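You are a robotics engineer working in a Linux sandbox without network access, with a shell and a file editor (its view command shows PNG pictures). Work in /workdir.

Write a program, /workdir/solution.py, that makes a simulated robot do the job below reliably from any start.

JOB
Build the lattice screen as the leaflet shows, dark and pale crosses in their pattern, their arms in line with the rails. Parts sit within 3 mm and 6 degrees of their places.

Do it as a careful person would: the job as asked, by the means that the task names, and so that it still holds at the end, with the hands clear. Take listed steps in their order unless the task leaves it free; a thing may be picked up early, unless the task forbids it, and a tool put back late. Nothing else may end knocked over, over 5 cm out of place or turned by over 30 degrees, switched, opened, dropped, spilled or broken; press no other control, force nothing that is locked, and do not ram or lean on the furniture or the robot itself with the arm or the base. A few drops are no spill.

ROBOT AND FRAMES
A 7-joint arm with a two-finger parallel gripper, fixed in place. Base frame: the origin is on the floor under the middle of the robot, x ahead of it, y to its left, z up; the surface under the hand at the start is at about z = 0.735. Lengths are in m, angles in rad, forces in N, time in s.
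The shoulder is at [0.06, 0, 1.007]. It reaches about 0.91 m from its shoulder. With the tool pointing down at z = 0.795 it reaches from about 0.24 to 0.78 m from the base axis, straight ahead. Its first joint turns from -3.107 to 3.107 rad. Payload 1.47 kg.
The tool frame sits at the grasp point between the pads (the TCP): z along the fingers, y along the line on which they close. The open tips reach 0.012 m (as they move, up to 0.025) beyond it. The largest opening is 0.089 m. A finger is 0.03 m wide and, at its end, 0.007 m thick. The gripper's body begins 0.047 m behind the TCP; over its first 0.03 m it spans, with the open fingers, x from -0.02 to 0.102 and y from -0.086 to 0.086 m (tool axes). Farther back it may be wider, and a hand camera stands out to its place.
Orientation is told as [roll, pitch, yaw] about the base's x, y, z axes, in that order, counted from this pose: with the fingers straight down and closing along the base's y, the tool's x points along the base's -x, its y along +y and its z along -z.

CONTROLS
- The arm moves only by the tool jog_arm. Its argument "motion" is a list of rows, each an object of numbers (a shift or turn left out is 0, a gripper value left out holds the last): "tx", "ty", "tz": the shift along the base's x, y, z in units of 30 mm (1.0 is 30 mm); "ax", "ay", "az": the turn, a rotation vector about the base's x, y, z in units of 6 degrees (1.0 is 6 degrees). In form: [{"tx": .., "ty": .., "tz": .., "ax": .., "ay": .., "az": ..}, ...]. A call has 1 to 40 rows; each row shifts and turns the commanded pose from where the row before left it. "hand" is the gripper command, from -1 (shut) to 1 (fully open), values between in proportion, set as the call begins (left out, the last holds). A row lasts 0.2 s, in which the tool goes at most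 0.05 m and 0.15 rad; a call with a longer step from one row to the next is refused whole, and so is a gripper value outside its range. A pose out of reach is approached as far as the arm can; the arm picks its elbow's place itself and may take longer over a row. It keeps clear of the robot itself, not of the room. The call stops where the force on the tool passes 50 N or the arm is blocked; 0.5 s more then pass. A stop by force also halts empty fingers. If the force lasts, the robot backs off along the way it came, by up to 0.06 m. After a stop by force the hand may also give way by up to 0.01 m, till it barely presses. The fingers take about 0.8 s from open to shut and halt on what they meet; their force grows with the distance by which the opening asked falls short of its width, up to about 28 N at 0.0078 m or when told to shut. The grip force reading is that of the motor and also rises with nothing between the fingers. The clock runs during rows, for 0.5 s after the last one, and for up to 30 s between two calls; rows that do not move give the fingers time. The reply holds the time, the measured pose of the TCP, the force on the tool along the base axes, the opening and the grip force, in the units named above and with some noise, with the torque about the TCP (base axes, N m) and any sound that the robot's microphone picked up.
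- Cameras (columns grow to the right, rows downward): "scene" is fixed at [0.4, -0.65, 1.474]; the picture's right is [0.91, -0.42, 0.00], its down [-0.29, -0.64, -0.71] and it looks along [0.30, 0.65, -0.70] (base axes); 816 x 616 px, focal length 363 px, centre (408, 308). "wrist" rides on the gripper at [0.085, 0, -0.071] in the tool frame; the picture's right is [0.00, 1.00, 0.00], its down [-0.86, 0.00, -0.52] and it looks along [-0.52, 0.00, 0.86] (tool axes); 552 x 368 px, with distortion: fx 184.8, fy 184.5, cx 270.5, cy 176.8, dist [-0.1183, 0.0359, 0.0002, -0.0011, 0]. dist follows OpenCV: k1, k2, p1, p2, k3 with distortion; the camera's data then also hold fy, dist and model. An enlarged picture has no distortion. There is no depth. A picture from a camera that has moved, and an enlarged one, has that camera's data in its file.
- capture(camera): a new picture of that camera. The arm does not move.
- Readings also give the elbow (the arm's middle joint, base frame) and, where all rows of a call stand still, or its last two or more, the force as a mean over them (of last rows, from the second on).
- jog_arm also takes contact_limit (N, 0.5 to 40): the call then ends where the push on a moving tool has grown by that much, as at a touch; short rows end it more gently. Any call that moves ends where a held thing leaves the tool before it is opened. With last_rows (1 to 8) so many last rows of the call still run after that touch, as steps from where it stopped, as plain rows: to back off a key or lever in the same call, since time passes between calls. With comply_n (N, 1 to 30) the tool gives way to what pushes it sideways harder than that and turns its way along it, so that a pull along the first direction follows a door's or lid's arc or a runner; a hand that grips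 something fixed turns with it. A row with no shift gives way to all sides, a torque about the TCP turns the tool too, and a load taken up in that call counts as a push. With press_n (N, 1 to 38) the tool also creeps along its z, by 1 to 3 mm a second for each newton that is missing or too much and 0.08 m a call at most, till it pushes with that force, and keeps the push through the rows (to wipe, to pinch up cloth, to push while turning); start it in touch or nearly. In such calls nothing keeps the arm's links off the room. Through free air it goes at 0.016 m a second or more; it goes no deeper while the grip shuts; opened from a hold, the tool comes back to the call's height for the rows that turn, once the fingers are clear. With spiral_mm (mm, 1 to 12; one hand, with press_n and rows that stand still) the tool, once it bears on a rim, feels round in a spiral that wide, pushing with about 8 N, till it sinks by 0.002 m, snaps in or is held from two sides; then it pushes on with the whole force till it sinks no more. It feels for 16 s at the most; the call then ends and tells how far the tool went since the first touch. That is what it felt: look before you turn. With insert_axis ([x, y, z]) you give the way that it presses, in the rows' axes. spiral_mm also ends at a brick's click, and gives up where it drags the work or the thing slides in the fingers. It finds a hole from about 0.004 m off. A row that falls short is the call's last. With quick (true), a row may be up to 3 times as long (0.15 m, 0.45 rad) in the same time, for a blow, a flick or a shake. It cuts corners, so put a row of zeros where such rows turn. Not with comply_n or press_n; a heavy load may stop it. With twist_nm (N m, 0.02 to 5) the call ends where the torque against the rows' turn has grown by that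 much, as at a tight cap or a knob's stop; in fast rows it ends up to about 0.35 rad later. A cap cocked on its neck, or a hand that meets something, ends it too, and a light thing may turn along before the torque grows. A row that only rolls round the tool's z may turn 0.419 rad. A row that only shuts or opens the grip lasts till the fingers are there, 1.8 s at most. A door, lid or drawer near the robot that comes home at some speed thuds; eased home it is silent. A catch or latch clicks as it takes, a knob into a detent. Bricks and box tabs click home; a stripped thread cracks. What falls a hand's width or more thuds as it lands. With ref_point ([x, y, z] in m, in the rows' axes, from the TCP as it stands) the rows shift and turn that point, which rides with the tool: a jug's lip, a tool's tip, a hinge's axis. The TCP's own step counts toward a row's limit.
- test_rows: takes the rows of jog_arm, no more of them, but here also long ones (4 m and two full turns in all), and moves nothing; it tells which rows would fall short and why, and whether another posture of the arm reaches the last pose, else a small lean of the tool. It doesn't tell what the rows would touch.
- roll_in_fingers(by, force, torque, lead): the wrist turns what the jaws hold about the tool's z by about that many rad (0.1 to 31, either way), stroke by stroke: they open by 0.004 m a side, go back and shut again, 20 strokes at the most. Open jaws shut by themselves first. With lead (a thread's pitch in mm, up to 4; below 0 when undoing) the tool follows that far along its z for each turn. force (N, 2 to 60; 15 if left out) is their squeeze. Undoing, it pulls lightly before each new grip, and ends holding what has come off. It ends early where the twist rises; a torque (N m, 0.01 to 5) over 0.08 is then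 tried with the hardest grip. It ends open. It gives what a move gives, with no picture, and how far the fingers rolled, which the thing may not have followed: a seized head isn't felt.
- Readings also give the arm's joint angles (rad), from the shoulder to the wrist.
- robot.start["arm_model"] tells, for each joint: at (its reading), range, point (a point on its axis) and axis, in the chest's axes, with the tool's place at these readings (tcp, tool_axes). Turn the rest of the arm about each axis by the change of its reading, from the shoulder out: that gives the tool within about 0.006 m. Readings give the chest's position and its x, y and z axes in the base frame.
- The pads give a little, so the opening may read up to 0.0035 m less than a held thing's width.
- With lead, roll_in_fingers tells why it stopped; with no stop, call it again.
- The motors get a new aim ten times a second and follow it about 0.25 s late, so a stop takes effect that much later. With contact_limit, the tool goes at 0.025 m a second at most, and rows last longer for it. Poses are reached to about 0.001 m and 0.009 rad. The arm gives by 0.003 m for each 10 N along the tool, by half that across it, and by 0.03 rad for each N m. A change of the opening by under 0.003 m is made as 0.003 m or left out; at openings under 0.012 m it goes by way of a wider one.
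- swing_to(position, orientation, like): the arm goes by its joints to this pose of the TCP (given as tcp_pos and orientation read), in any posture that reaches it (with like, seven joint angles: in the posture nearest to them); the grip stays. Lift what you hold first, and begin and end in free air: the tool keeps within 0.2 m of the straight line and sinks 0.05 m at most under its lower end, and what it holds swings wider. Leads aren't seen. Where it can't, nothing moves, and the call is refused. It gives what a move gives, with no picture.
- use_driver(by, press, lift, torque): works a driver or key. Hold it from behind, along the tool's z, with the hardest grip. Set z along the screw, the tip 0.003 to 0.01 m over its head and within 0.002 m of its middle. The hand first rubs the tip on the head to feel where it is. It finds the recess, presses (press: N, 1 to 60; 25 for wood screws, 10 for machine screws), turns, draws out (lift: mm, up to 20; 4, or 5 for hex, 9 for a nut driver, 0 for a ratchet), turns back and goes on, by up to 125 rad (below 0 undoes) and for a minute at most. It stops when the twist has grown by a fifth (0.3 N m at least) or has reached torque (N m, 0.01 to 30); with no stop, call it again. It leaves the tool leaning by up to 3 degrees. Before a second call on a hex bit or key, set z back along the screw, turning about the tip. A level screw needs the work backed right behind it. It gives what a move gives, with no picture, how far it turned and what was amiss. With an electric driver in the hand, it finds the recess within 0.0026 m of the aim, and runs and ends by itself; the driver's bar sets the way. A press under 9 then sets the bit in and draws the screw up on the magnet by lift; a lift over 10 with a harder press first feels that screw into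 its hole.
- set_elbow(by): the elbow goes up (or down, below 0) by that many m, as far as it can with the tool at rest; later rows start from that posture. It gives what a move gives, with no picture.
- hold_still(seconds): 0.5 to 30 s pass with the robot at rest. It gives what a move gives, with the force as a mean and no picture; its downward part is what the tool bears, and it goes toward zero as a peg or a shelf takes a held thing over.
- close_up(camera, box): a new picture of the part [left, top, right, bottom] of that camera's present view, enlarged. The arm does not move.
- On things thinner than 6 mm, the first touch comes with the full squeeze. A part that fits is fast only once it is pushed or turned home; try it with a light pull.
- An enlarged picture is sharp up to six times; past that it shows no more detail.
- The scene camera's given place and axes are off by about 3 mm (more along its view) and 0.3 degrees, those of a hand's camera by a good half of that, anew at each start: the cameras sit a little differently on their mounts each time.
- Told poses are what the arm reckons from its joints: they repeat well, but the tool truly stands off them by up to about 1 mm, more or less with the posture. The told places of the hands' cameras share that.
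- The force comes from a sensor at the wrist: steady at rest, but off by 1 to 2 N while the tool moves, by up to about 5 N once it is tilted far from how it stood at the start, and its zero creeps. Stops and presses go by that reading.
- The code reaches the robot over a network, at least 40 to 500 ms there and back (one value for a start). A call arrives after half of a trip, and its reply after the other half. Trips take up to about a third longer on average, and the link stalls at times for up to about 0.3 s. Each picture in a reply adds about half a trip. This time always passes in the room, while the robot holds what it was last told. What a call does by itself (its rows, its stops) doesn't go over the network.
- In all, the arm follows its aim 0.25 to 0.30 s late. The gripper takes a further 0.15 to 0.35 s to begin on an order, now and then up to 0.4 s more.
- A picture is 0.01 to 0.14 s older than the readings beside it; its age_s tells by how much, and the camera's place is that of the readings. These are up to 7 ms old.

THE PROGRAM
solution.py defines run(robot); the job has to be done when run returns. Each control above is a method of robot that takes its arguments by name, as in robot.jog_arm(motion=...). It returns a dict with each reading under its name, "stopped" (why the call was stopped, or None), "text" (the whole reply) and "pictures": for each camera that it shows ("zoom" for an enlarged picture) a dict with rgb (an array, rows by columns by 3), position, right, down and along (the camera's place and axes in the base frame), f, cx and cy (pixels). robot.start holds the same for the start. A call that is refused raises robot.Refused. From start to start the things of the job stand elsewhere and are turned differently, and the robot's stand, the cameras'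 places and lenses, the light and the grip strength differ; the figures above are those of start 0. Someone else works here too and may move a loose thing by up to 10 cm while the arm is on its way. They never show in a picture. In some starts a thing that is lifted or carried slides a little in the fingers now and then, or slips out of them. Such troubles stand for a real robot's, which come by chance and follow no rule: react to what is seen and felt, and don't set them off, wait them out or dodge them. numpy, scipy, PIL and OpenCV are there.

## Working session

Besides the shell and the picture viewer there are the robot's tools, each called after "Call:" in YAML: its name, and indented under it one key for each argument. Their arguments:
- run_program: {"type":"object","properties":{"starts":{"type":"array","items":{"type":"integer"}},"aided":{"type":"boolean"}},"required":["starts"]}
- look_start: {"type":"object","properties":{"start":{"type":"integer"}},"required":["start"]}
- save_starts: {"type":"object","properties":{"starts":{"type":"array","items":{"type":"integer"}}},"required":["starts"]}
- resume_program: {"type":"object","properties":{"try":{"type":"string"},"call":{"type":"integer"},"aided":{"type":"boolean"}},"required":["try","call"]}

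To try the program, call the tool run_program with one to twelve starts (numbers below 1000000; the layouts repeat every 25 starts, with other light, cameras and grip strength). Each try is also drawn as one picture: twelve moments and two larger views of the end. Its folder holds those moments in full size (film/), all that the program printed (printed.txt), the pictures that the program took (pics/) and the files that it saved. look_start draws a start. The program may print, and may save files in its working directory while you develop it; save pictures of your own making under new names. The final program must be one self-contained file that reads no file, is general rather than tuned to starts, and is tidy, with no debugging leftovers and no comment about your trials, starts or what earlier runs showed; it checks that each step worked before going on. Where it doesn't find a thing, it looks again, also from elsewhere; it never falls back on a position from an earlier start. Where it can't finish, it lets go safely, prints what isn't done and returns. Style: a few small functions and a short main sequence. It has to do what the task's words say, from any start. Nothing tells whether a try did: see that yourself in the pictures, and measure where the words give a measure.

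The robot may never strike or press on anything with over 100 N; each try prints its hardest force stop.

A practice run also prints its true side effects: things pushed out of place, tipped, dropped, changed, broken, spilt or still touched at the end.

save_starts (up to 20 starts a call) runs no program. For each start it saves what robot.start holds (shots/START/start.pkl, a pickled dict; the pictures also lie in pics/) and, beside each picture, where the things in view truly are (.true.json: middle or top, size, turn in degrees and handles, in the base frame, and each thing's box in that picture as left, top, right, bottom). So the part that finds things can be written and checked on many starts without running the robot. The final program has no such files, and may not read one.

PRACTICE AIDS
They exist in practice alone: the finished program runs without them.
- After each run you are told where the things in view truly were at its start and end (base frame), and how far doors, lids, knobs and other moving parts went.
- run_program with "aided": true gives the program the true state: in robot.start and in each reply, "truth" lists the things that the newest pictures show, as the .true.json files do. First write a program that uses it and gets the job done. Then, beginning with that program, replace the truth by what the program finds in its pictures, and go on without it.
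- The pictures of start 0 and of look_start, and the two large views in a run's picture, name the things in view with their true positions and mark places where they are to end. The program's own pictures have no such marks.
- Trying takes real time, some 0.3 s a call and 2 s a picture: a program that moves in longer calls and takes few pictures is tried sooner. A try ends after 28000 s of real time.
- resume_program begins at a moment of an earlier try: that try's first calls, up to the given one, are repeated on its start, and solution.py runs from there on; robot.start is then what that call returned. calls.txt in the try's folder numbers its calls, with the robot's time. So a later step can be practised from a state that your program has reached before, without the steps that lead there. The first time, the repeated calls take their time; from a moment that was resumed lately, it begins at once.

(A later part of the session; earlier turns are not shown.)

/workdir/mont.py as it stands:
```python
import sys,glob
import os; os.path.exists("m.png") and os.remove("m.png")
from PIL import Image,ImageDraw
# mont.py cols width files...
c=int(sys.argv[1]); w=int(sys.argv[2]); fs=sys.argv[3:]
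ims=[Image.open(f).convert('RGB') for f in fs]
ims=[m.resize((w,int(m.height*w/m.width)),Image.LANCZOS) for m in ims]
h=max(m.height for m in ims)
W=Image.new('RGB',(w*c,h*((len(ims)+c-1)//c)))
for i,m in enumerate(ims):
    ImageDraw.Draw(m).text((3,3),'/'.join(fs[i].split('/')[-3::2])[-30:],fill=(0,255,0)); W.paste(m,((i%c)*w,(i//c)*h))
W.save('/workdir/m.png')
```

```bash
cd /workdir; sed -n 1,330p src/f_build.py
```

```text
# ---------------------------------------------------------------- the job

PATTERN = ("dark pale pale dark", "pale dark dark pale", "dark pale pale dark")
# The fixed furnishings of the work mat, as they stand round the screen's foot.
FURNISHINGS = [("mat", pose((0, 0.0625, -0.025))),
               ("leaflet", pose((0, 0.14, -0.025), 60 * DEG * X) @ pose(0.15 * Y)),
               ("long rack", pose((0.255, 0.075, -0.019))),
               *(("rack", pose((x, y, -0.019))) for x in (-0.24, 0.24) for y in (-0.085, -0.15))]
SEAT = {"cross": 26 * MM, "finial": 14 * MM, "crest": 16 * MM, "rail": 61 * MM}


@dataclass(eq=False)
class Slot:
    """A place in the screen, along the rail of the slot below, and the part that is in it."""
    kind: str
    below: "Slot" = None
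    along: float = 0.0
    dark: bool = False
    part: Thing = None

    def __str__(self):
        return f"{'dark ' * self.dark}{self.kind}"

    @property
    def pose(self):
        rail = self.below.part.pose
        return levelled(rail, rail[:3, 0]) @ pose((self.along, 0, 9 * MM + SEAT[self.kind]))

    def takes(self, thing):
        return (thing.kind, thing.dark) == (self.kind, self.dark)

    def rests_on(self, other):
        """Whether the part in this slot has to come off before the one in the other can."""
        if not self.below:
            return False
        beneath = self.kind == "rail" and other.kind == "cross" and other.below is self.below
        return beneath or other is self.below or self.below.rests_on(other)

    def suits(self, thing, distance, angle):
        """Whether the thing stands in this slot to within that distance and angle."""
        turns = itertools.product(alike(self.kind, thing.pose), turns_of(self.kind, self.pose))
        if self.kind == "finial":
            lean = np.arccos(min(thing.pose[:3, 2] @ self.pose[:3, 2], 1))
        else:
            lean = min(np.linalg.norm(difference(one, other)[1]) for one, other in turns)
        note("MISFIT", str(self), round(np.linalg.norm(thing.place - self.pose[:3, 3]) * 1000, 1), round(lean / DEG, 1), thing.place.round(4))
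        return np.linalg.norm(thing.place - self.pose[:3, 3]) < distance and lean < angle


def leaflet_steps(foot):
    rail, slots = Slot("foot", part=foot), []
    for tier in PATTERN:
        slots += [Slot("cross", rail, x * MM, tone == "dark") for x, tone in zip(HOLES["rail"], tier.split())]
        rail = Slot("rail", rail)
        slots.append(rail)
    return slots + [Slot("crest", rail), Slot("finial", rail, -75 * MM), Slot("finial", rail, 75 * MM)]


def levelled(where, along):
    """The upright pose at this place whose x axis keeps its line and points the given way."""
    x = unit(where[:3, 0] * (1, 1, 0))
    x *= np.sign(x @ along)
    return frame(where[:3, 3], x, np.cross(Z, x), Z)


def turns_of(kind, where, step=180):
    """The pose turned about its own z axis in all the ways that are as good."""
    return [where @ pose(turn=angle * DEG * Z) for angle in range(0, 360, 15 if kind == "finial" else step)]


class Builder:
    def __init__(self, robot):
        self.arm = Arm(robot)
        self.linkage = self.arm.linkage
        self.foot, self.fixed, self.loose, self.slots = None, [], [], []
        self.held, self.in_hand, self.grasp = None, None, None
        self.table, self.pale_tone = TABLE + 0.1, None

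    # ---- what is where

    @property
    def placed(self):
        return [slot.part for slot in self.slots if slot.part]

    @property
    def mat(self):
        return self.fixed[1]

    def things(self, without=None):
        return [thing for thing in self.fixed + self.loose + self.placed if thing is not without]

    def relief(self, without=None, finished=False):
        return Relief(self.things(without) + (self.finished_screen() if finished else []), self.table)

    def finished_screen(self):
        slots = leaflet_steps(self.foot)
        for slot in slots:
            slot.part = Thing(slot.kind, slot.pose)
        return [slot.part for slot in slots]

    def missing(self):
        """The open slots for which no part has been found."""
        spare, lacking = list(self.loose), []
        for slot in self.slots:
            part = slot.part or next(filter(slot.takes, spare), None)
            if not part:
                lacking.append(slot)
            elif part in spare:
                spare.remove(part)
        return lacking

    def in_range(self, point):
        """Whether a loose part could be at this point."""
        if self.foot:
            x, y, _ = apply(inverse(self.foot.pose), point)
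            if y < -0.25 or (abs(x) < 0.19 and y > 0.17):
                return False
        return 0.2 < np.linalg.norm((point - self.linkage.shoulder)[:2]) < 0.95

    # ---- getting about

    def travel(self, goal, relief=None):
        body = hand_points(round(self.arm.gap / (2 * MM)) * 2 * MM)
        if self.held:
            body = np.vstack([body, apply(self.in_hand, self.held.shape.skin)])
        detours = apply(self.foot.pose, [(x, y, 0) for x in (-0.24, 0, 0.24) for y in (-0.14, 0)]) if self.foot else []
        cruise = 0 if self.held else TABLE + 0.125
        rows = route(self.linkage, relief or self.relief(), self.arm.aim, goal, body, detours, cruise)
        if rows is None:
            raise Mishap("there is no free way")
        for chunk in in_calls(rows):
            if not self.arm.follow(chunk):
                raise Mishap(f"the arm was stopped: {self.arm.reply['stopped']}")
            self.arm.raise_elbow()
        if not self.arm.reached(goal):
            self.arm.aim = self.arm.tool
        self.arm.move(goal, rest=0)

    def view_from(self, tools, relief):
        """Goes to the first of these tool poses that is in free air; tells whether there was one."""
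        tools = np.array(tools)
        free = relief.admits(self.linkage, tools)[1] & (relief.margin_at(tools, hand_points(0.09)) > 0.02)
        if free.any():
            self.travel(tools[free.argmax()], relief)
        return free.any()

    def polar(self, azimuth, radius, height, twist, lean=0):
        """A tool pose round the shoulder; without twist the camera looks toward the robot."""
        place = self.linkage.shoulder * (1, 1, 0) + (radius * np.cos(azimuth), radius * np.sin(azimuth), height)
        return pose(place, (azimuth - np.pi - twist) * Z) @ DOWN @ pose(turn=lean * Y)

    def get_ready(self):
        """Takes up a plain posture, high above the table."""
        x, y, _ = self.arm.tool[:3, 3] - self.linkage.shoulder
        self.arm.move(nudged(self.arm.tool, max(1.08 - self.arm.tool[2, 3], 0) * Z))
        self.arm.swing(self.polar(np.arctan2(y, x), 0.45, 1.08, -90 * DEG))

    def tour(self, round_):
        """Pictures of the whole table within reach; each round takes them from other places."""
        radius, twists = ((0.53, (-90, 90)), (0.45, (-135, 135)), (0.6, (-30, 30)))[round_ % 3]
        self.arm.grip(0.089)
        relief, views = self.relief(), []
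        for twist, azimuths in zip(twists, (range(100, 0, -16), range(0, 101, 16))):
            for azimuth in azimuths:
                tools = [self.polar(azimuth * DEG, radius - inward, height, twist * DEG)
                         for inward in (0, 0.06, 0.12) for height in (1.02, 1.06, 1.1)]
                if self.view_from(tools, relief):
                    views += [self.arm.picture(box) for box in ([15, 25, 292, 210], [250, 25, 527, 210])]
        return views

    def look_at(self, points, sights):
        """Pictures of the points, one for each (twist, lean) in degrees that the arm can take."""
        relief, middle, views = self.relief(), (points.min(axis=0) + points.max(axis=0)) / 2, []
        x, y, _ = middle - self.linkage.shoulder
        for twist, lean in sights:
            tool = self.polar(np.arctan2(y, x), 0, 0, twist * DEG, lean * DEG)
            camera = tool @ WRIST_CAMERA
            if self.view_from([nudged(tool, middle - camera[:3, 3] - distance * camera[:3, 2])
                               for distance in (0.22, 0.26, 0.3, 0.34, 0.38)], relief):
                views.append(self.arm.picture_of(points))
        return views

    # ---- looking for things

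    def find_foot(self, views):
        """Finds the screen's foot, and by looks at it from all sides how the camera sits."""
        found = search(views, {"foot"}, self.in_range)
        note("feet", [(thing.place.round(3), round(thing.support, 2)) for thing in found])
        if not found:
            raise Mishap("the screen's foot is not to be seen")
        self.set_foot(found[0].pose)
        self.table += 0.1
        looks = self.look_at(self.foot.points, [(90, 0), (90, -30), (45, 25), (0, 0), (0, -20), (-45, 25),
                                                (-90, -30), (-90, 0)])
        where = calibrate([(SHAPES["foot"], self.foot.pose, looks)])[0]
        where = calibrate([(SHAPES["foot"], settle("foot", where, looks).pose, looks)])[0]
        self.set_foot(where)
        racks = [thing for thing in self.fixed if thing.kind.endswith("rack")]
        poses = calibrate([(SHAPES["rail"], self.foot.pose, looks + best_views(views, "rail", where))]
                          + [(rack.shape, rack.pose, best_views(views, rack.kind, rack.pose)) for rack in racks])
        self.set_foot(poses[0])
        note("foot", self.foot.pose.round(4), "mount", (np.concatenate(difference(np.eye(4), View.mount)) * 1000).round(2), fit(SHAPES["rail"], poses[0], looks)[1], [(p[:3, 3] - r.place).round(4) for p, r in zip(poses[1:], racks)])
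        if fit(SHAPES["rail"], poses[0], looks)[1] < SURE["rail"]:
            self.foot, self.fixed, self.table, View.mount = None, [], TABLE + 0.1, np.eye(4)
            raise Mishap("the screen's foot is not where it seemed to be")
        self.slots = leaflet_steps(self.foot)
        return looks

    def set_foot(self, where):
        self.foot = Thing("foot", levelled(where, np.cross(where[:3, 3] - self.linkage.shoulder, Z)))
        self.fixed = [self.foot] + [Thing(kind, self.foot.pose @ place) for kind, place in FURNISHINGS]
        self.table = self.foot.place[2] - 34 * MM

    def take_stock(self, views):
        """Checks the known parts against these pictures, and looks for the missing ones in them."""
        for thing in list(self.loose):
            shown = best_views(views, thing.kind, thing.pose)
            if shown and not self.refine(thing, shown, 3, 5):
                self.loose.remove(thing)
        for _ in range(2):
            kinds = {slot.kind for slot in self.missing()}
            found = search(views, kinds, self.in_range, self.things()) if kinds else []
            tones = {thing: thing.tone(views) for thing in found if thing.kind == "cross"}
            self.pale_tone = self.pale_tone or max(tones.values(), default=None)
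            for thing in found:
                thing.dark = thing in tones and bool(tones[thing] < 0.52 * self.pale_tone)
                note("found", _, thing.kind, thing.dark, thing.place.round(4), round(thing.support, 2), round(slant(thing.pose) / DEG), round(tones.get(thing, 0)))
                if any(slot.takes(thing) for slot in self.missing()):
                    self.loose.append(thing)
        self.ground()

    def ground(self):
        """Sets the parts that rest on the table or the mat to just that height."""
        for thing, level in itertools.product(self.loose, (self.table, self.mat.place[2])):
            sunk = level - thing.points[:, 2].min()
            if -1.5 * MM < sunk < 3 * MM:
                thing.pose = nudged(thing.pose, sunk * Z)

    def inspect(self):
        """Looks over the parts that were built in last, and opens the slots that are amiss."""
        latest = [slot for slot in self.slots if slot.part][-5:]
        if not latest:
            return
        views = self.look_at(np.vstack([slot.part.points for slot in latest]), [(140, -20), (-140, -20)])
        for slot in reversed(latest if views else []):
            thing, borne = slot.part, [other for other in self.slots if other.part and other.rests_on(slot)]
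            seen = self.refine(thing, views, 1, 3)
            note("INSPECT", len(borne), seen)
            if (seen and not slot.suits(thing, 2.7 * MM, 5 * DEG)) or not (seen or borne):
                for opened in [slot, *borne]:
                    self.loose.append(opened.part)
                    opened.part = None

    def survey(self):
        """Finds out anew where everything is."""
        if not self.foot:
            self.get_ready()
        self.inspect()
        views = []
        for round_ in range(3):
            views += self.tour(round_)
            if not self.slots:
                views += self.find_foot(views)
            self.take_stock(views)
            note("missing", [str(slot) for slot in self.missing()])
            if not self.missing():
                break
        note(dump(self))

    def refine(self, thing, views, shift, turn):
        """Corrects a thing's pose from close pictures; tells whether they show it there."""
        others = [other for other in self.loose + self.placed + [self.held] if other and other is not thing
                  and np.linalg.norm(other.place - thing.place) < other.shape.size + 0.12]
        views = [view.behind(others) for view in views]
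        kind = "rail" if thing is self.foot else thing.kind
        shape = SHAPES[kind]
        where, thing.support = match(kind, thing.pose, views, shift, turn)
        if thing.sureness < 1.4:
            rough, _ = climb(shape, thing.pose, views, 5 * MM, 8 * MM / shape.size)
            other, support = match(kind, rough, views, shift, turn)
            if support > thing.support + 0.05:
                where, thing.support = other, support
        note("refine", thing.kind, round(thing.support, 2), (difference(thing.pose, where)[0] / MM).round(1), (difference(thing.pose, where)[1] / DEG).round(1), show(views[-1], shape, where))
        if thing.sureness > 1:
            thing.pose = where
        return thing.sureness > 1

    @property
    def holding(self):
        return bool(self.held) and self.arm.gap > 4 * MM

    def look_at_held(self, also=()):
        """Measures how the part lies in the fingers; gives the picture."""
        tool, thing = self.arm.tool, self.held
        if not self.holding:
            raise Mishap(f"the {thing.kind} is not in the fingers")
        thing.pose = tool @ self.in_hand
        view = self.arm.picture_of(np.vstack([thing.points, *also]))
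        where, thing.support = locate_held(thing, tool, view, self.grasp.firm)
        note(show(view, thing.shape, where))
        if thing.sureness > 0.7:
            thing.pose, self.in_hand = where, inverse(tool) @ where
        elif abs(self.arm.gap - self.grasp.width) > 3 * MM:
            raise Mishap(f"the {thing.kind} lies badly in the fingers")
        return view

    # ---- handling parts

    def pick(self, thing, where, way):
        """Takes the thing, unless a close look shows that this needs a new plan; tells which."""
        note("PICK", thing.kind, thing.dark, where[:3, 3].round(4), "firm", way.firm, "rolled", way.rolled, "cost", round(way.cost, 2), round(way.width, 4), way.opening, "slant", round(slant(where @ way.tool) / DEG))
        arm, thing.pose, views = self.arm, where, []
        arm.grip(way.opening)
        self.travel(backed(where @ way.tool, APPROACH))
        for first in (True, False):
            views.append(arm.picture_of(thing.points))
            if not self.refine(thing, views, (2, 2, 0.6), 4):
                raise Mishap(f"the {thing.kind} is not where it was")
            if first and not near(thing.pose, where, 2.5 * MM, 5 * DEG):
                return False
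            if first:
                arm.move(backed(thing.pose @ way.tool, 35 * MM), rest=0)
            arm.glide(thing.pose @ way.tool, 5 * MM, contact_limit=6)
            if not near(arm.tool, thing.pose @ way.tool, 3 * MM, 3 * DEG):
                raise Mishap(f"the fingers met something at the {thing.kind}")
        if way.rolled:
            arm.glide(nudged(arm.aim, -5 * MM * Z), MM, contact_limit=3)
        arm.grip(0)
```

```bash
cd /workdir; sed -n 330,600p src/f_build.py
```

```text
        arm.grip(0)
        self.loose.remove(thing)
        self.held, self.grasp, thing.moves = thing, way, thing.moves + 1
        self.in_hand = inverse(arm.tool) @ thing.pose @ way.tool @ inverse(way.hold)
        self.in_hand[1, 3] = inverse(way.hold)[1, 3]
        arm.move(nudged(arm.aim, 22 * MM * Z), pace=8 * MM)
        self.look_at_held()
        return True

    def press(self, tool):
        """Goes down till the held part bears; gives how high above this pose the tool then is."""
        if self.arm.glide(nudged(tool, -5 * MM * Z), 1.5 * MM, rest=0, contact_limit=4):
            self.arm.glide(self.arm.tool)
        note("lowered, high by", ((self.arm.tool - tool)[:3, 3] / MM).round(1))
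        return self.arm.tool[2, 3] - tool[2, 3]

    def lower(self, goal):
        """Lets the held part down on its goal; tells whether it came to bear at the right height."""
        arm, tool = self.arm, goal @ inverse(self.in_hand)
        arm.move(nudged(tool, 14 * MM * Z), pace=6 * MM, rest=0)
        high = self.press(tool)
        if 2.5 * MM < high < 10 * MM:
            # A peg has caught on the rim of its hole: shake it in.
            t = np.linspace(0, 2 * np.pi, 25)
            arm.follow(nudged(tool, np.c_[np.sin(2 * t), np.sin(3 * t), high / MM - 0.5 - 0.4 * t] * MM),
                       contact_limit=12)
            high = self.press(tool)
        if abs(high) < 3.5 * MM:
            return True
        arm.move(nudged(arm.tool, max(HOVER - high, 5 * MM) * Z), pace=5 * MM)
        return False

    def put(self, goals, bearer=None):
        """Sets the held part on the best of the goals, which may ride on a bearer that is looked at first."""
        thing, bearer_pose = self.held, bearer.pose if bearer else None
        # The crest can't be made out against a rail of the same wood, so it waits beside it.
        waiting = HOVER * Z - 0.07 * self.foot.pose[:3, 1] * bool(bearer and thing.kind == "crest")
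        for attempt in range(8):
            goal, in_hand = self.deliver(goals), self.in_hand
            self.travel(nudged(goal @ inverse(in_hand), waiting))
            view = self.look_at_held([apply(goal, lattice((-0.06, -0.02, -0.035), (0.06, 0.02, -0.025), 1))])
            if not near(in_hand, self.in_hand, 3 * MM, 4 * DEG):
                continue
            if bearer and thing.kind != "rail":
                self.refine(bearer, [view], 0.7, (0.1, 0.1, 0.3))
                goal = bearer.pose @ inverse(bearer_pose) @ goal
            aside = 0.5 * MM * np.sqrt(attempt) * np.array([np.cos(2.4 * attempt), np.sin(2.4 * attempt), 0])
            if self.lower(nudged(goal, aside)):
                self.let_go(goal)
                if not self.refine(thing, [self.arm.picture_of(thing.points)], (1.5, 1.5, 1), 3):
                    raise Mishap(f"the {thing.kind} did not stay as it was put")
                return
        raise Mishap(f"the {thing.kind} does not go in")

    def let_go(self, where):
        thing, self.held = self.held, None
        thing.pose = where
        self.loose.append(thing)
        self.arm.grip(self.grasp.opening)
        self.arm.move(backed(self.arm.aim, RETREAT), pace=10 * MM)

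    def rack_places(self, kind):
        """The poses in which the part stands in a rack."""
        holes = {"cross": HOLES, "finial": HOLES, "crest": {"long rack": [0]}}.get(kind, {})
        return [where for rack in self.fixed for x in holes.get(rack.kind, ()) for where in turns_of(
            kind, rack.pose @ pose((x * MM, 0, 6 * MM + SEAT[kind])), 15 if kind == "cross" else 180)]

    def mat_places(self, kind, rest):
        """The poses in which the part rests like this on the mat, well inside its edge."""
        skin = apply(rest, SHAPES[kind].skin)
        spots = (pose((x, y, -skin[:, 2].min()), turn * DEG * Z) for x, y, turn in
                 grid(np.arange(-0.3, 0.31, 0.03), np.arange(-0.21, 0.06, 0.03), range(0, 360, 30)))
        return [self.mat.pose @ spot @ rest for spot in spots if apply(spot, skin)[:, 1].min() > -0.25]

    def free_places(self, thing, places, sunk=0):
        """(cost, pose) for those of the places that are free and out of the screen's way."""
        relief, goals = self.relief(without=thing, finished=True), []
        for where in places:
            points = apply(where, thing.shape.skin[::3])
            points[:, 2] = np.maximum(points[:, 2], points[:, 2].min() + sunk) + 7.5 * MM
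            if relief.margin(points) >= 8 * MM:
                goals.append(((not sunk) + np.linalg.norm(where[:3, 3] - thing.place), where))
        return goals

    def handy(self, thing, goals, rest):
        """Those of the goals from which the part can be taken again, the awkward ones at a higher cost."""
        relief = self.relief(without=thing, finished=True)
        poses, again = np.reshape([where for _, where in goals], (-1, 4, 4)), []
        for tool, opening in retakes(thing.kind, rest):
            margins = relief.margin_at(poses @ tool, hand_points(opening)[::3])
            again.append(workable(self.linkage, relief, poses @ tool, APPROACH)
                         + np.where(margins >= 4 * MM, crowding(margins), np.inf))
        return [(cost + more, where) for (cost, where), more in zip(goals, np.min(again, axis=0)) if more < np.inf]

    def parking(self, thing):
        """Goals where the part can wait the right way up."""
        goals = self.free_places(thing, self.rack_places(thing.kind), sunk=8.5 * MM)
        if thing.kind in ("rail", "crest"):
            goals += self.free_places(thing, self.mat_places(thing.kind, np.eye(4)))
        return self.handy(thing, goals, np.eye(4))

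    def layovers(self, thing):
        """Goals on the way to upright for a part that can't be righted in one go."""
        if thing.kind == "rail":        # let go at a slant, it drops on its broad side
            return self.free_places(thing, self.mat_places("rail", pose(turn=45 * DEG * X)))
        if thing.kind == "crest":       # laid over an end of the top rail, it can be taken by its faces
            top, relief = self.slots[-1].below.part, self.relief(without=thing)
            ends = [top.pose @ pose(turn=side * 90 * DEG * Z) @ pose((0, -96 * MM, 16 * MM)) @ LYING
                    for side in (-1, 1) if top]
            return [(0, where) for end in ends if self.plan(Thing("crest", end), self.parking(thing), False, relief)
                    for where in turns_of("crest", end)]
        roll = np.arcsin(thing.pose[2, 0]) * np.sign(thing.pose[2, 1])
        rest = LYING @ pose(turn=np.clip(np.round(roll / (15 * DEG)), -1, 1) * 15 * DEG * Z)
        return self.handy(thing, self.free_places(thing, self.mat_places(thing.kind, rest)), rest)

    def plan(self, thing, goals, firm, relief=None):
        """The best pickup that also serves one of the goals, as (cost, pose, grasp), or None."""
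        relief, best, serving = relief or self.relief(without=thing), None, 0
        if not goals or thing.moves > 4 or relief.margin(thing.points + 14 * MM * Z) == 0:
            return None
        for cost, where, way in pickups(self.linkage, relief, thing, firm)[:40]:
            if best and cost > best[0] - serving / 2:
                break
            goal = delivery(self.linkage, relief, goals, way.hold, way.opening)
            if goal and (not best or cost + goal[0] < best[0]):
                best, serving = (cost + goal[0], where, way), goal[0]
        return best

    def deliver(self, goals):
        """The best goal for the part as it really lies in the fingers."""
        now = self.arm.tool @ self.in_hand
        goals = [(cost + 0.1 * np.linalg.norm(where[:3, :3] - now[:3, :3]), where) for cost, where in goals]
        goal = delivery(self.linkage, self.relief(), goals, inverse(self.in_hand), self.grasp.opening)
        if not goal:
            raise Mishap(f"the {self.held.kind} lies badly in the fingers")
        return goal[1]

    def carry(self, thing, goals, bearer=None):
        """Moves the part to one of the goals, firmly held if they are on a bearer; tells whether it can."""
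        for _ in range(4):
            pickup = self.plan(thing, goals, firm=bool(bearer))
            note("CARRY" if not bearer else "", thing.kind, thing.place.round(3), len(goals), bool(pickup))
            if not pickup:
                return False
            if self.pick(thing, *pickup[1:]):
                self.put(goals, bearer)
                return True
        raise Mishap(f"the {thing.kind} looks different every time")

    def park(self, thing):
        return self.carry(thing, self.parking(thing))

    def install(self, slot, parts):
        """Puts the handiest of the parts in the slot; tells whether one can be taken firmly enough."""
        goals = [(0, where) for where in turns_of(slot.kind, slot.pose)]
        plans = {thing: self.plan(thing, goals, firm=True) for thing in parts}
        thing = min(filter(plans.get, parts), default=None,
                    key=lambda thing: plans[thing][0] + 8 * min(self.distance_from_screen(thing), 0.18))
        if not (thing and self.carry(thing, goals, slot.below.part)):
            return False
        if slot.suits(thing, 2 * MM, 4 * DEG):
            self.loose.remove(thing)
            slot.part = thing
            if slot.kind == "rail":
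                thing.pose = levelled(thing.pose, self.foot.pose[:3, 0])
        return True

    def distance_from_screen(self, thing):
        x, y, _ = apply(inverse(self.foot.pose), thing.place)
        return np.hypot(max(abs(x) - 0.1, 0), y)

    def on_screen(self, thing):
        x, y, z = apply(inverse(self.foot.pose), thing.points).T
        return ((abs(x) < 0.105) & (abs(y) < 0.02) & (z > 0)).any()

    def clear_site(self):
        """Parks the parts that the rising screen would shut in."""
        later = Relief(self.fixed + self.finished_screen(), self.table)
        for thing in sorted(self.loose, key=self.distance_from_screen):
            distance, behind = self.distance_from_screen(thing), apply(inverse(self.foot.pose), thing.place)[1] > -0.03
            upright = slant(thing.pose) < 25 * DEG
            if thing.moves or upright and (distance > 0.15 or (thing.kind == "cross" and not behind)):
                continue
            ways = pickups(self.linkage, later, thing, firm=upright)
            if (not ways or (behind and distance < 0.13) or (not upright and distance < 0.2)
                    or leeway(later, ways[0][1] @ ways[0][2].tool, ways[0][2].opening) < (8 * MM if upright else 0)):
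                self.park(thing)

    def fill(self, slot):
        """Does the next thing that is needed to get a part into this slot."""
        intruders = list(filter(self.on_screen, self.loose))
        if self.install(slot, list(filter(slot.takes, intruders or self.loose))):
            return
        parts = intruders or sorted(filter(slot.takes, self.loose), key=self.distance_from_screen)
        neighbours = [other for other in self.loose if not other.moves and other not in parts
                      and any(np.linalg.norm(other.place - thing.place) < 0.15 for thing in parts)]
        if not (any(map(self.park, parts)) or any(self.carry(thing, self.layovers(thing)) for thing in parts)
                or any(map(self.park, neighbours))):
            raise Mishap(f"no {slot} can be taken")

    def open_slots(self):
        return [slot for slot in self.slots if not slot.part]

    def build(self):
        """Fills the slots in the leaflet's order, and looks each tier over before going on."""
        self.clear_site()
        while self.open_slots():
            slot = self.open_slots()[0]
            self.fill(slot)
            if slot.part and (slot.along > 0.05 or slot.kind == "rail" or not self.open_slots()):
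                self.inspect()

    def set_down(self):
        """Lowers the held part till it touches, over a free spot of the mat if there is a way, and lets go."""
        arm, rest = self.arm, DOWN @ self.in_hand
        rest[:3, 3] = 0
        with suppress(Mishap):
            goals = self.free_places(self.held, self.mat_places(self.held.kind, rest))
            self.travel(self.deliver([(cost, nudged(where, HOVER * Z)) for cost, where in goals]) @ inverse(self.in_hand))
        arm.glide(nudged(arm.aim, (TABLE - arm.aim[2, 3]) * Z), 3 * MM, contact_limit=3)
        self.let_go(arm.tool @ self.in_hand)

    def recover(self):
        """Gets the hand empty and clear of everything."""
        arm = self.arm
        if self.held:
            arm.glide(nudged(arm.tool, 10 * MM * Z), 4 * MM, rest=5)
        with suppress(Mishap):
            if self.holding:
                self.put(self.parking(self.held))
        with suppress(Mishap):
            if self.holding:
                self.set_down()
        self.held = None
        arm.glide(backed(arm.tool, 30 * MM), 8 * MM)
        arm.glide(nudged(arm.tool, 20 * MM * Z))


def run(robot):
    builder, setbacks = Builder(robot), []
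    while setbacks.count(len(builder.placed)) < 4:
        try:
            builder.survey()
            note(experiment(builder))
            builder.build()
            print("The screen is built.")
            return
        except (Mishap, robot.Refused) as mishap:
            print("Looking again:", mishap)
            note("MISHAP", mishap)
            setbacks.append(len(builder.placed))
            builder.recover()
    print("Not done:", ", ".join(map(str, builder.open_slots())) or "the screen")
```

```bash
cd /workdir; ls runs/012_start1 | head -5; ls runs/012_start1 | tail -12; grep -nE "PICK|CARRY|MISHAP|missing|found" runs/012_start1/log.txt | cut -c1-200
```

```text
calls.txt
film
film.png
fit002.jpg
fit003.jpg
fit185.jpg
fit186.jpg
fit187.jpg
lay001.pkl
lay045.pkl
lay165.pkl
lay179.pkl
lay188.pkl
log.txt
pics
printed.txt
solution.py
52:51 found 0 cross False [0.383  0.4148 0.7783] 0.53 0 185
53:51 found 0 cross False [0.3577 0.3581 0.7783] 0.48 0 157
54:51 found 0 cross False [0.4206 0.291  0.7779] 0.47 0 153
55:51 found 0 cross False [0.4632 0.3166 0.7788] 0.46 0 180
56:51 found 0 cross True [0.2873 0.3855 0.7782] 0.45 0 45
57:51 found 0 finial False [0.7782 0.4136 0.7653] 0.57 1 0
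58:51 found 0 cross True [0.138  0.6808 0.7779] 0.43 0 32
59:51 found 0 cross True [0.1553 0.5476 0.7783] 0.42 0 41
60:51 found 0 cross True [0.2452 0.6419 0.7781] 0.41 1 35
61:51 found 0 cross True [0.2307 0.4493 0.7778] 0.41 0 43
62:51 found 0 cross False [0.6378 0.0976 0.7783] 0.41 0 182
63:51 found 0 cross True [0.1068 0.597  0.7778] 0.39 0 36
64:51 found 0 rail False [0.3267 0.7659 0.7526] 0.85 2 0
65:51 found 0 cross False [0.4985 0.1777 0.7782] 0.38 0 175
66:51 found 0 crest False [0.8174 0.3292 0.7672] 0.73 1 0
67:51 found 0 rail False [0.6591 0.2916 0.7526] 0.84 2 0
68:51 found 0 rail False [0.284  0.6667 0.7527] 0.84 2 0
69:51 found 0 finial False [0.6969 0.1903 0.7653] 0.41 4 0
70:51 missing []
74:53 PICK cross True [0.1553 0.5476 0.778 ] firm True rolled False cost -0.33 0.0203 0.034 slant 0
103:57 PICK cross False [0.383  0.4148 0.7781] firm True rolled False cost -0.33 0.0203 0.034 slant 0
132:61 PICK cross False [0.3577 0.3581 0.7781] firm True rolled False cost -0.33 0.0203 0.034 slant 0
158:66 PICK cross True [0.1068 0.597  0.7781] firm True rolled False cost -0.33 0.0203 0.034 slant 0
175:69 MISHAP the cross lies badly in the fingers
251:79 missing []
255:80 PICK cross True [0.5235 0.306  0.7821] firm True rolled False cost -0.33 0.0203 0.034 slant 0
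297:85 PICK rail False [0.659  0.2918 0.7535] firm True rolled False cost 0.33 0.026 0.038 slant 2
341:88 PICK cross False [0.4987 0.178  0.778 ] firm True rolled False cost -0.33 0.0203 0.034 slant 0
367:92 PICK cross True [0.1381 0.6807 0.778 ] firm True rolled False cost -0.33 0.0203 0.034 slant 0
393:97 PICK cross True [0.2874 0.3855 0.7781] firm True rolled False cost -0.33 0.0203 0.034 slant 0
419:101 PICK cross False [0.6378 0.0978 0.7781] firm True rolled False cost -0.33 0.0203 0.034 slant 0
463:107 CARRY rail [0.284 0.667 0.753] 24 True
464:107 PICK rail False [0.284  0.6669 0.7534] firm False rolled False cost 1.78 0.026 0.038 slant 2
488:109 PICK rail False [0.3028 0.6513 0.7536] firm True rolled False cost 0.33 0.026 0.038 slant 0
543:113 PICK cross True [0.2308 0.4492 0.7781] firm True rolled False cost -0.33 0.0203 0.034 slant 0
569:117 PICK cross False [0.4207 0.2909 0.7781] firm True rolled False cost 0.17 0.0203 0.034 slant 15
596:120 PICK cross False [0.4631 0.3164 0.7781] firm True rolled False cost -0.33 0.0203 0.034 slant 1
626:125 PICK cross True [0.2451 0.6418 0.7781] firm True rolled False cost -0.33 0.0203 0.034 slant 0
670:133 CARRY rail [0.327 0.766 0.753] 60 True
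671:133 PICK rail False [0.3267 0.7662 0.7534] firm False rolled True cost 4.37 0.026 0.038 slant 16
700:135 PICK rail False [0.2394 0.6702 0.7534] firm True rolled False cost 0.33 0.026 0.038 slant 1
743:139 CARRY crest [0.817 0.329 0.768] 289 True
744:139 PICK crest False [0.8171 0.3293 0.7681] firm False rolled True cost 3.8 0.014 0.03 slant 31
751:139 MISHAP the fingers met something at the crest
808:151 found 0 crest False [0.848  0.3338 0.7507] 0.55 89 0
809:151 missing []
812:151 CARRY crest [0.848 0.334 0.752] 289 False
813:152 CARRY crest [0.848 0.334 0.752] 289 False
814:154 CARRY crest [0.848 0.334 0.752] 4 False
815:157 CARRY finial [0.778 0.414 0.766] 288 True
816:157 PICK finial False [0.7781 0.4136 0.7661] firm True rolled False cost 1.17 0.02 0.034 slant 30
845:159 CARRY crest [0.848 0.334 0.752] 289 False
846:161 CARRY crest [0.848 0.334 0.752] 4 False
847:161 MISHAP no crest can be taken
901:166 missing []
904:167 CARRY crest [0.848 0.333 0.752] 289 False
905:167 CARRY crest [0.848 0.333 0.752] 289 False
906:169 CARRY crest [0.848 0.333 0.752] 4 False
907:169 MISHAP no crest can be taken
961:174 missing []
964:175 CARRY crest [0.848 0.333 0.753] 289 False
965:175 CARRY crest [0.848 0.333 0.753] 289 False
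966:177 CARRY crest [0.848 0.333 0.753] 4 False
967:177 MISHAP no crest can be taken
```

```bash
cd /workdir; sed -n '156,190p;740,756p' runs/012_start1/log.txt | cut -c1-260
```

```text
65 MISFIT cross 0.6 0.2 [0.4891 0.4614 0.8042]
66  cross [0.107 0.597 0.778] 2 True
66 PICK cross True [0.1068 0.597  0.7781] firm True rolled False cost -0.33 0.0203 0.034 slant 0
66     225.6 [0.489, 0.4631, 0.8654] [-0.023, -0.012, -0.792] F [-0.3, 0.0, 0.1] gap 0.0336 j 0.131 -1.466 None
66     231.6 [0.1066, 0.5979, 0.8499] [-0.003, -0.004, -1.492] F [0.2, 0.1, 0.4] gap 0.0336 j 0.176 -0.089 None
66     232.4 [0.1065, 0.5979, 0.85] [-0.003, -0.004, -1.492] F [0.0, 0.0, 0.2] gap 0.0336 j 0.176 -0.089 None
66 refine cross 0.76 [ 0.3 -0.2  0. ] [ 0.6  0.  -0.1] fit020
66     233.4 [0.1075, 0.5969, 0.8291] [0.002, 0.004, -1.49] F [-0.2, -0.1, -0.2] gap 0.0336 j 0.173 -0.082 None
66     235.6 [0.1075, 0.5971, 0.7945] [0.002, 0.004, -1.492] F [0.3, -0.3, 0.0] gap 0.0336 j 0.168 -0.073 None
66 refine cross 0.71 [0.2 0.2 0.4] [0.1 0.  0.2] fit021
66     236.8 [0.1076, 0.597, 0.7947] [-0.005, 0.009, -1.493] F [-0.2, 0.3, 0.2] gap 0.0336 j 0.173 -0.08 None
66     238.0 [0.1075, 0.597, 0.7948] [-0.005, 0.009, -1.493] F [0.0, -0.1, 0.4] gap 0.0205 j 0.173 -0.08 None
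66     239.4 [0.1073, 0.5972, 0.8166] [-0.005, 0.009, -1.493] F [-0.4, 0.3, -0.2] gap 0.0205 j 0.182 -0.084 None
67 held cross ((0.77), ([-0.4, -0.3,  0.4]), ([-0.6,  0.2,  0.1])) ((0.78), ([-0.5, -0.3,  0.5]), ([-0.6,  0.3,  0.1])) 
67 fit022
68     246.4 [0.525, 0.4277, 0.8466] [-0.018, -0.002, -0.782] F [-0.1, -0.1, 0.0] gap 0.0195 j 0.115 -1.567 None
68     247.2 [0.5254, 0.4277, 0.8472] [-0.018, -0.002, -0.782] F [-0.1, 0.2, -0.1] gap 0.0195 j 0.115 -1.567 None
69 held cross ((0.47), ([-0.3,  0.3, -0.5]), ([ 0.1,  0.5, 43.5])) ((0.48), ([-0.1,  0.4, -0.6]), ([ 0.1,  0.4, 44.5])) 
69 fit023
69 MISHAP the cross lies badly in the fingers
69     250.7 [0.5254, 0.4284, 0.8571] [-0.018, -0.002, -0.782] F [-0.1, 0.2, -0.1] gap 0.0195 j 0.117 -1.567 None
70     253.4 [0.5802, 0.2501, 0.824] [-0.017, 0.002, -0.806] F [-0.1, -0.2, 0.1] gap 0.0195 j 0.086 -1.847 None
70     254.2 [0.5802, 0.2505, 0.8241] [-0.017, 0.002, -0.806] F [-0.3, -0.3, 0.3] gap 0.0195 j 0.086 -1.847 None
71 held cross ((0.61), ([-0. ,  0.3,  0.1]), ([  0.1,  -0.6, -30.4])) ((0.61), ([-0.1,  0.3,  0.1]), ([  0. ,  -0.6, -30.3])) 
71 fit024
71     257.2 [0.5234, 0.3068, 0.8247] [-0.017, 0.002, -0.806] F [0.0, -0.1, 0.1] gap 0.0195 j 0.087 -1.714 None
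71     258.0 [0.5238, 0.3065, 0.8245] [-0.017, 0.002, -0.806] F [0.0, -0.1, 0.0] gap 0.0195 j 0.087 -1.714 None
73 held cross ((0.59), ([0.2, 0. , 0.1]), ([-0. ,  0.1,  0.1])) ((0.59), ([ 0.4,  0. , -0.1]), ([-0. ,  0.1,  0.1])) 
73 fit025
73     260.2 [0.5239, 0.307, 0.8128] [-0.017, 0.002, -0.806] F [0.1, 0.0, -0.1] gap 0.0195 j 0.087 -1.712 None
73     263.4 [0.5239, 0.3064, 0.7979] [-0.017, 0.002, -0.806] F [0.4, -0.4, 0.4] gap 0.0195 j 0.087 -1.709 stopped in row 13: the force on the tool changed by as much as was asked; the commanded pose now lies on the row's line, as far along as the tool got
73 lowered, high by [ 0.2 -0.1 -0.6]
73     264.5 [0.5236, 0.3067, 0.7979] [-0.017, 0.002, -0.806] F [-0.1, -0.1, 0.1] gap 0.0346 j 0.087 -1.709 None
73     266.3 [0.5242, 0.3077, 0.8432] [-0.017, 0.002, -0.806] F [0.1, -0.1, 0.1] gap 0.0346 j 0.099 -1.712 None
73 refine cross 0.74 [-0.8 -0.3 -0.5] [ 0.4  0.2 -0. ] fit026
138 refine cross 0.51 [0.  0.1 0.2] [ 0.1 -0.3  0.2] fit155
138 INSPECT 1 True
138 MISFIT dark cross 0.6 0.1 [0.4186 0.5329 0.9438]
139 CARRY crest [0.817 0.329 0.768] 289 True
139 PICK crest False [0.8171 0.3293 0.7681] firm False rolled True cost 3.8 0.014 0.03 slant 31
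139     893.9 [0.4062, 0.4678, 1.0491] [-0.007, -0.351, 0.164] F [0.3, -0.4, 0.5] gap 0.0301 j -0.072 -2.169 None
139     899.5 [0.7899, 0.3246, 0.836] [0.529, -0.002, -1.421] F [0.1, -0.5, 0.2] gap 0.0301 j -0.374 -1.335 None
139     900.3 [0.7899, 0.3243, 0.8361] [0.527, -0.002, -1.421] F [-0.2, -0.8, 0.2] gap 0.0301 j -0.374 -1.335 None
139 refine crest 0.78 [-0.1 -0.7 -0.2] [-0.4  0.4 -0.1] fit156
139     901.4 [0.8002, 0.3253, 0.8196] [0.522, -0.011, -1.423] F [-0.1, -0.5, 0.0] gap 0.0301 j -0.368 -1.323 None
139     903.6 [0.8153, 0.3293, 0.792] [0.52, -0.011, -1.421] F [-0.3, -0.8, 0.5] gap 0.0301 j -0.354 -1.295 stopped in row 8: the force on the tool changed by as much as was asked; the commanded pose now lies on the row's line, as far along as the tool got
139 MISHAP the fingers met something at the crest
139     905.2 [0.8009, 0.3269, 0.8183] [0.522, -0.011, -1.421] F [0.2, -0.5, 0.2] gap 0.0301 j -0.358 -1.314 None
139     906.4 [0.8013, 0.3261, 0.8391] [0.522, -0.011, -1.421] F [-0.6, -0.3, 0.2] gap 0.0301 j -0.358 -1.316 None
139     915.0 [0.4711, 0.4114, 1.0498] [0.0, -0.353, 1.564] F [0.1, -0.1, 0.5] gap 0.0301 j -0.859 2.023 None
139     915.8 [0.4713, 0.4112, 1.0497] [0.0, -0.351, 1.564] F [0.1, -0.3, 0.5] gap 0.0301 j -0.859 2.023 None
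139     924.4 [0.4069, 0.4686, 1.05] [0.004, -0.346, 0.163] F [0.4, -0.5, 0.2] gap 0.0301 j -0.372 -2.22 None
```

```bash
cd /workdir; grep -n "" runs/012_start1/calls.txt | sed -n '1,3p'; grep -nE " (89[3-9]|90[0-6])\.[0-9]" runs/012_start1/calls.txt | cut -c1-330; python mont.py 2 1400 runs/012_start1/fit156.jpg runs/012_start1/fit157.jpg
```

```text
1:1 1.8 s jog_arm
2:2 2.7 s swing_to
3:3 3.5 s jog_arm
553:553 893.9 s jog_arm
554:554 899.5 s jog_arm
555:555 900.3 s jog_arm
556:556 900.3 s close_up
557:557 901.4 s jog_arm
558:558 903.6 s jog_arm
559:559 905.2 s jog_arm
560:560 906.4 s jog_arm
```

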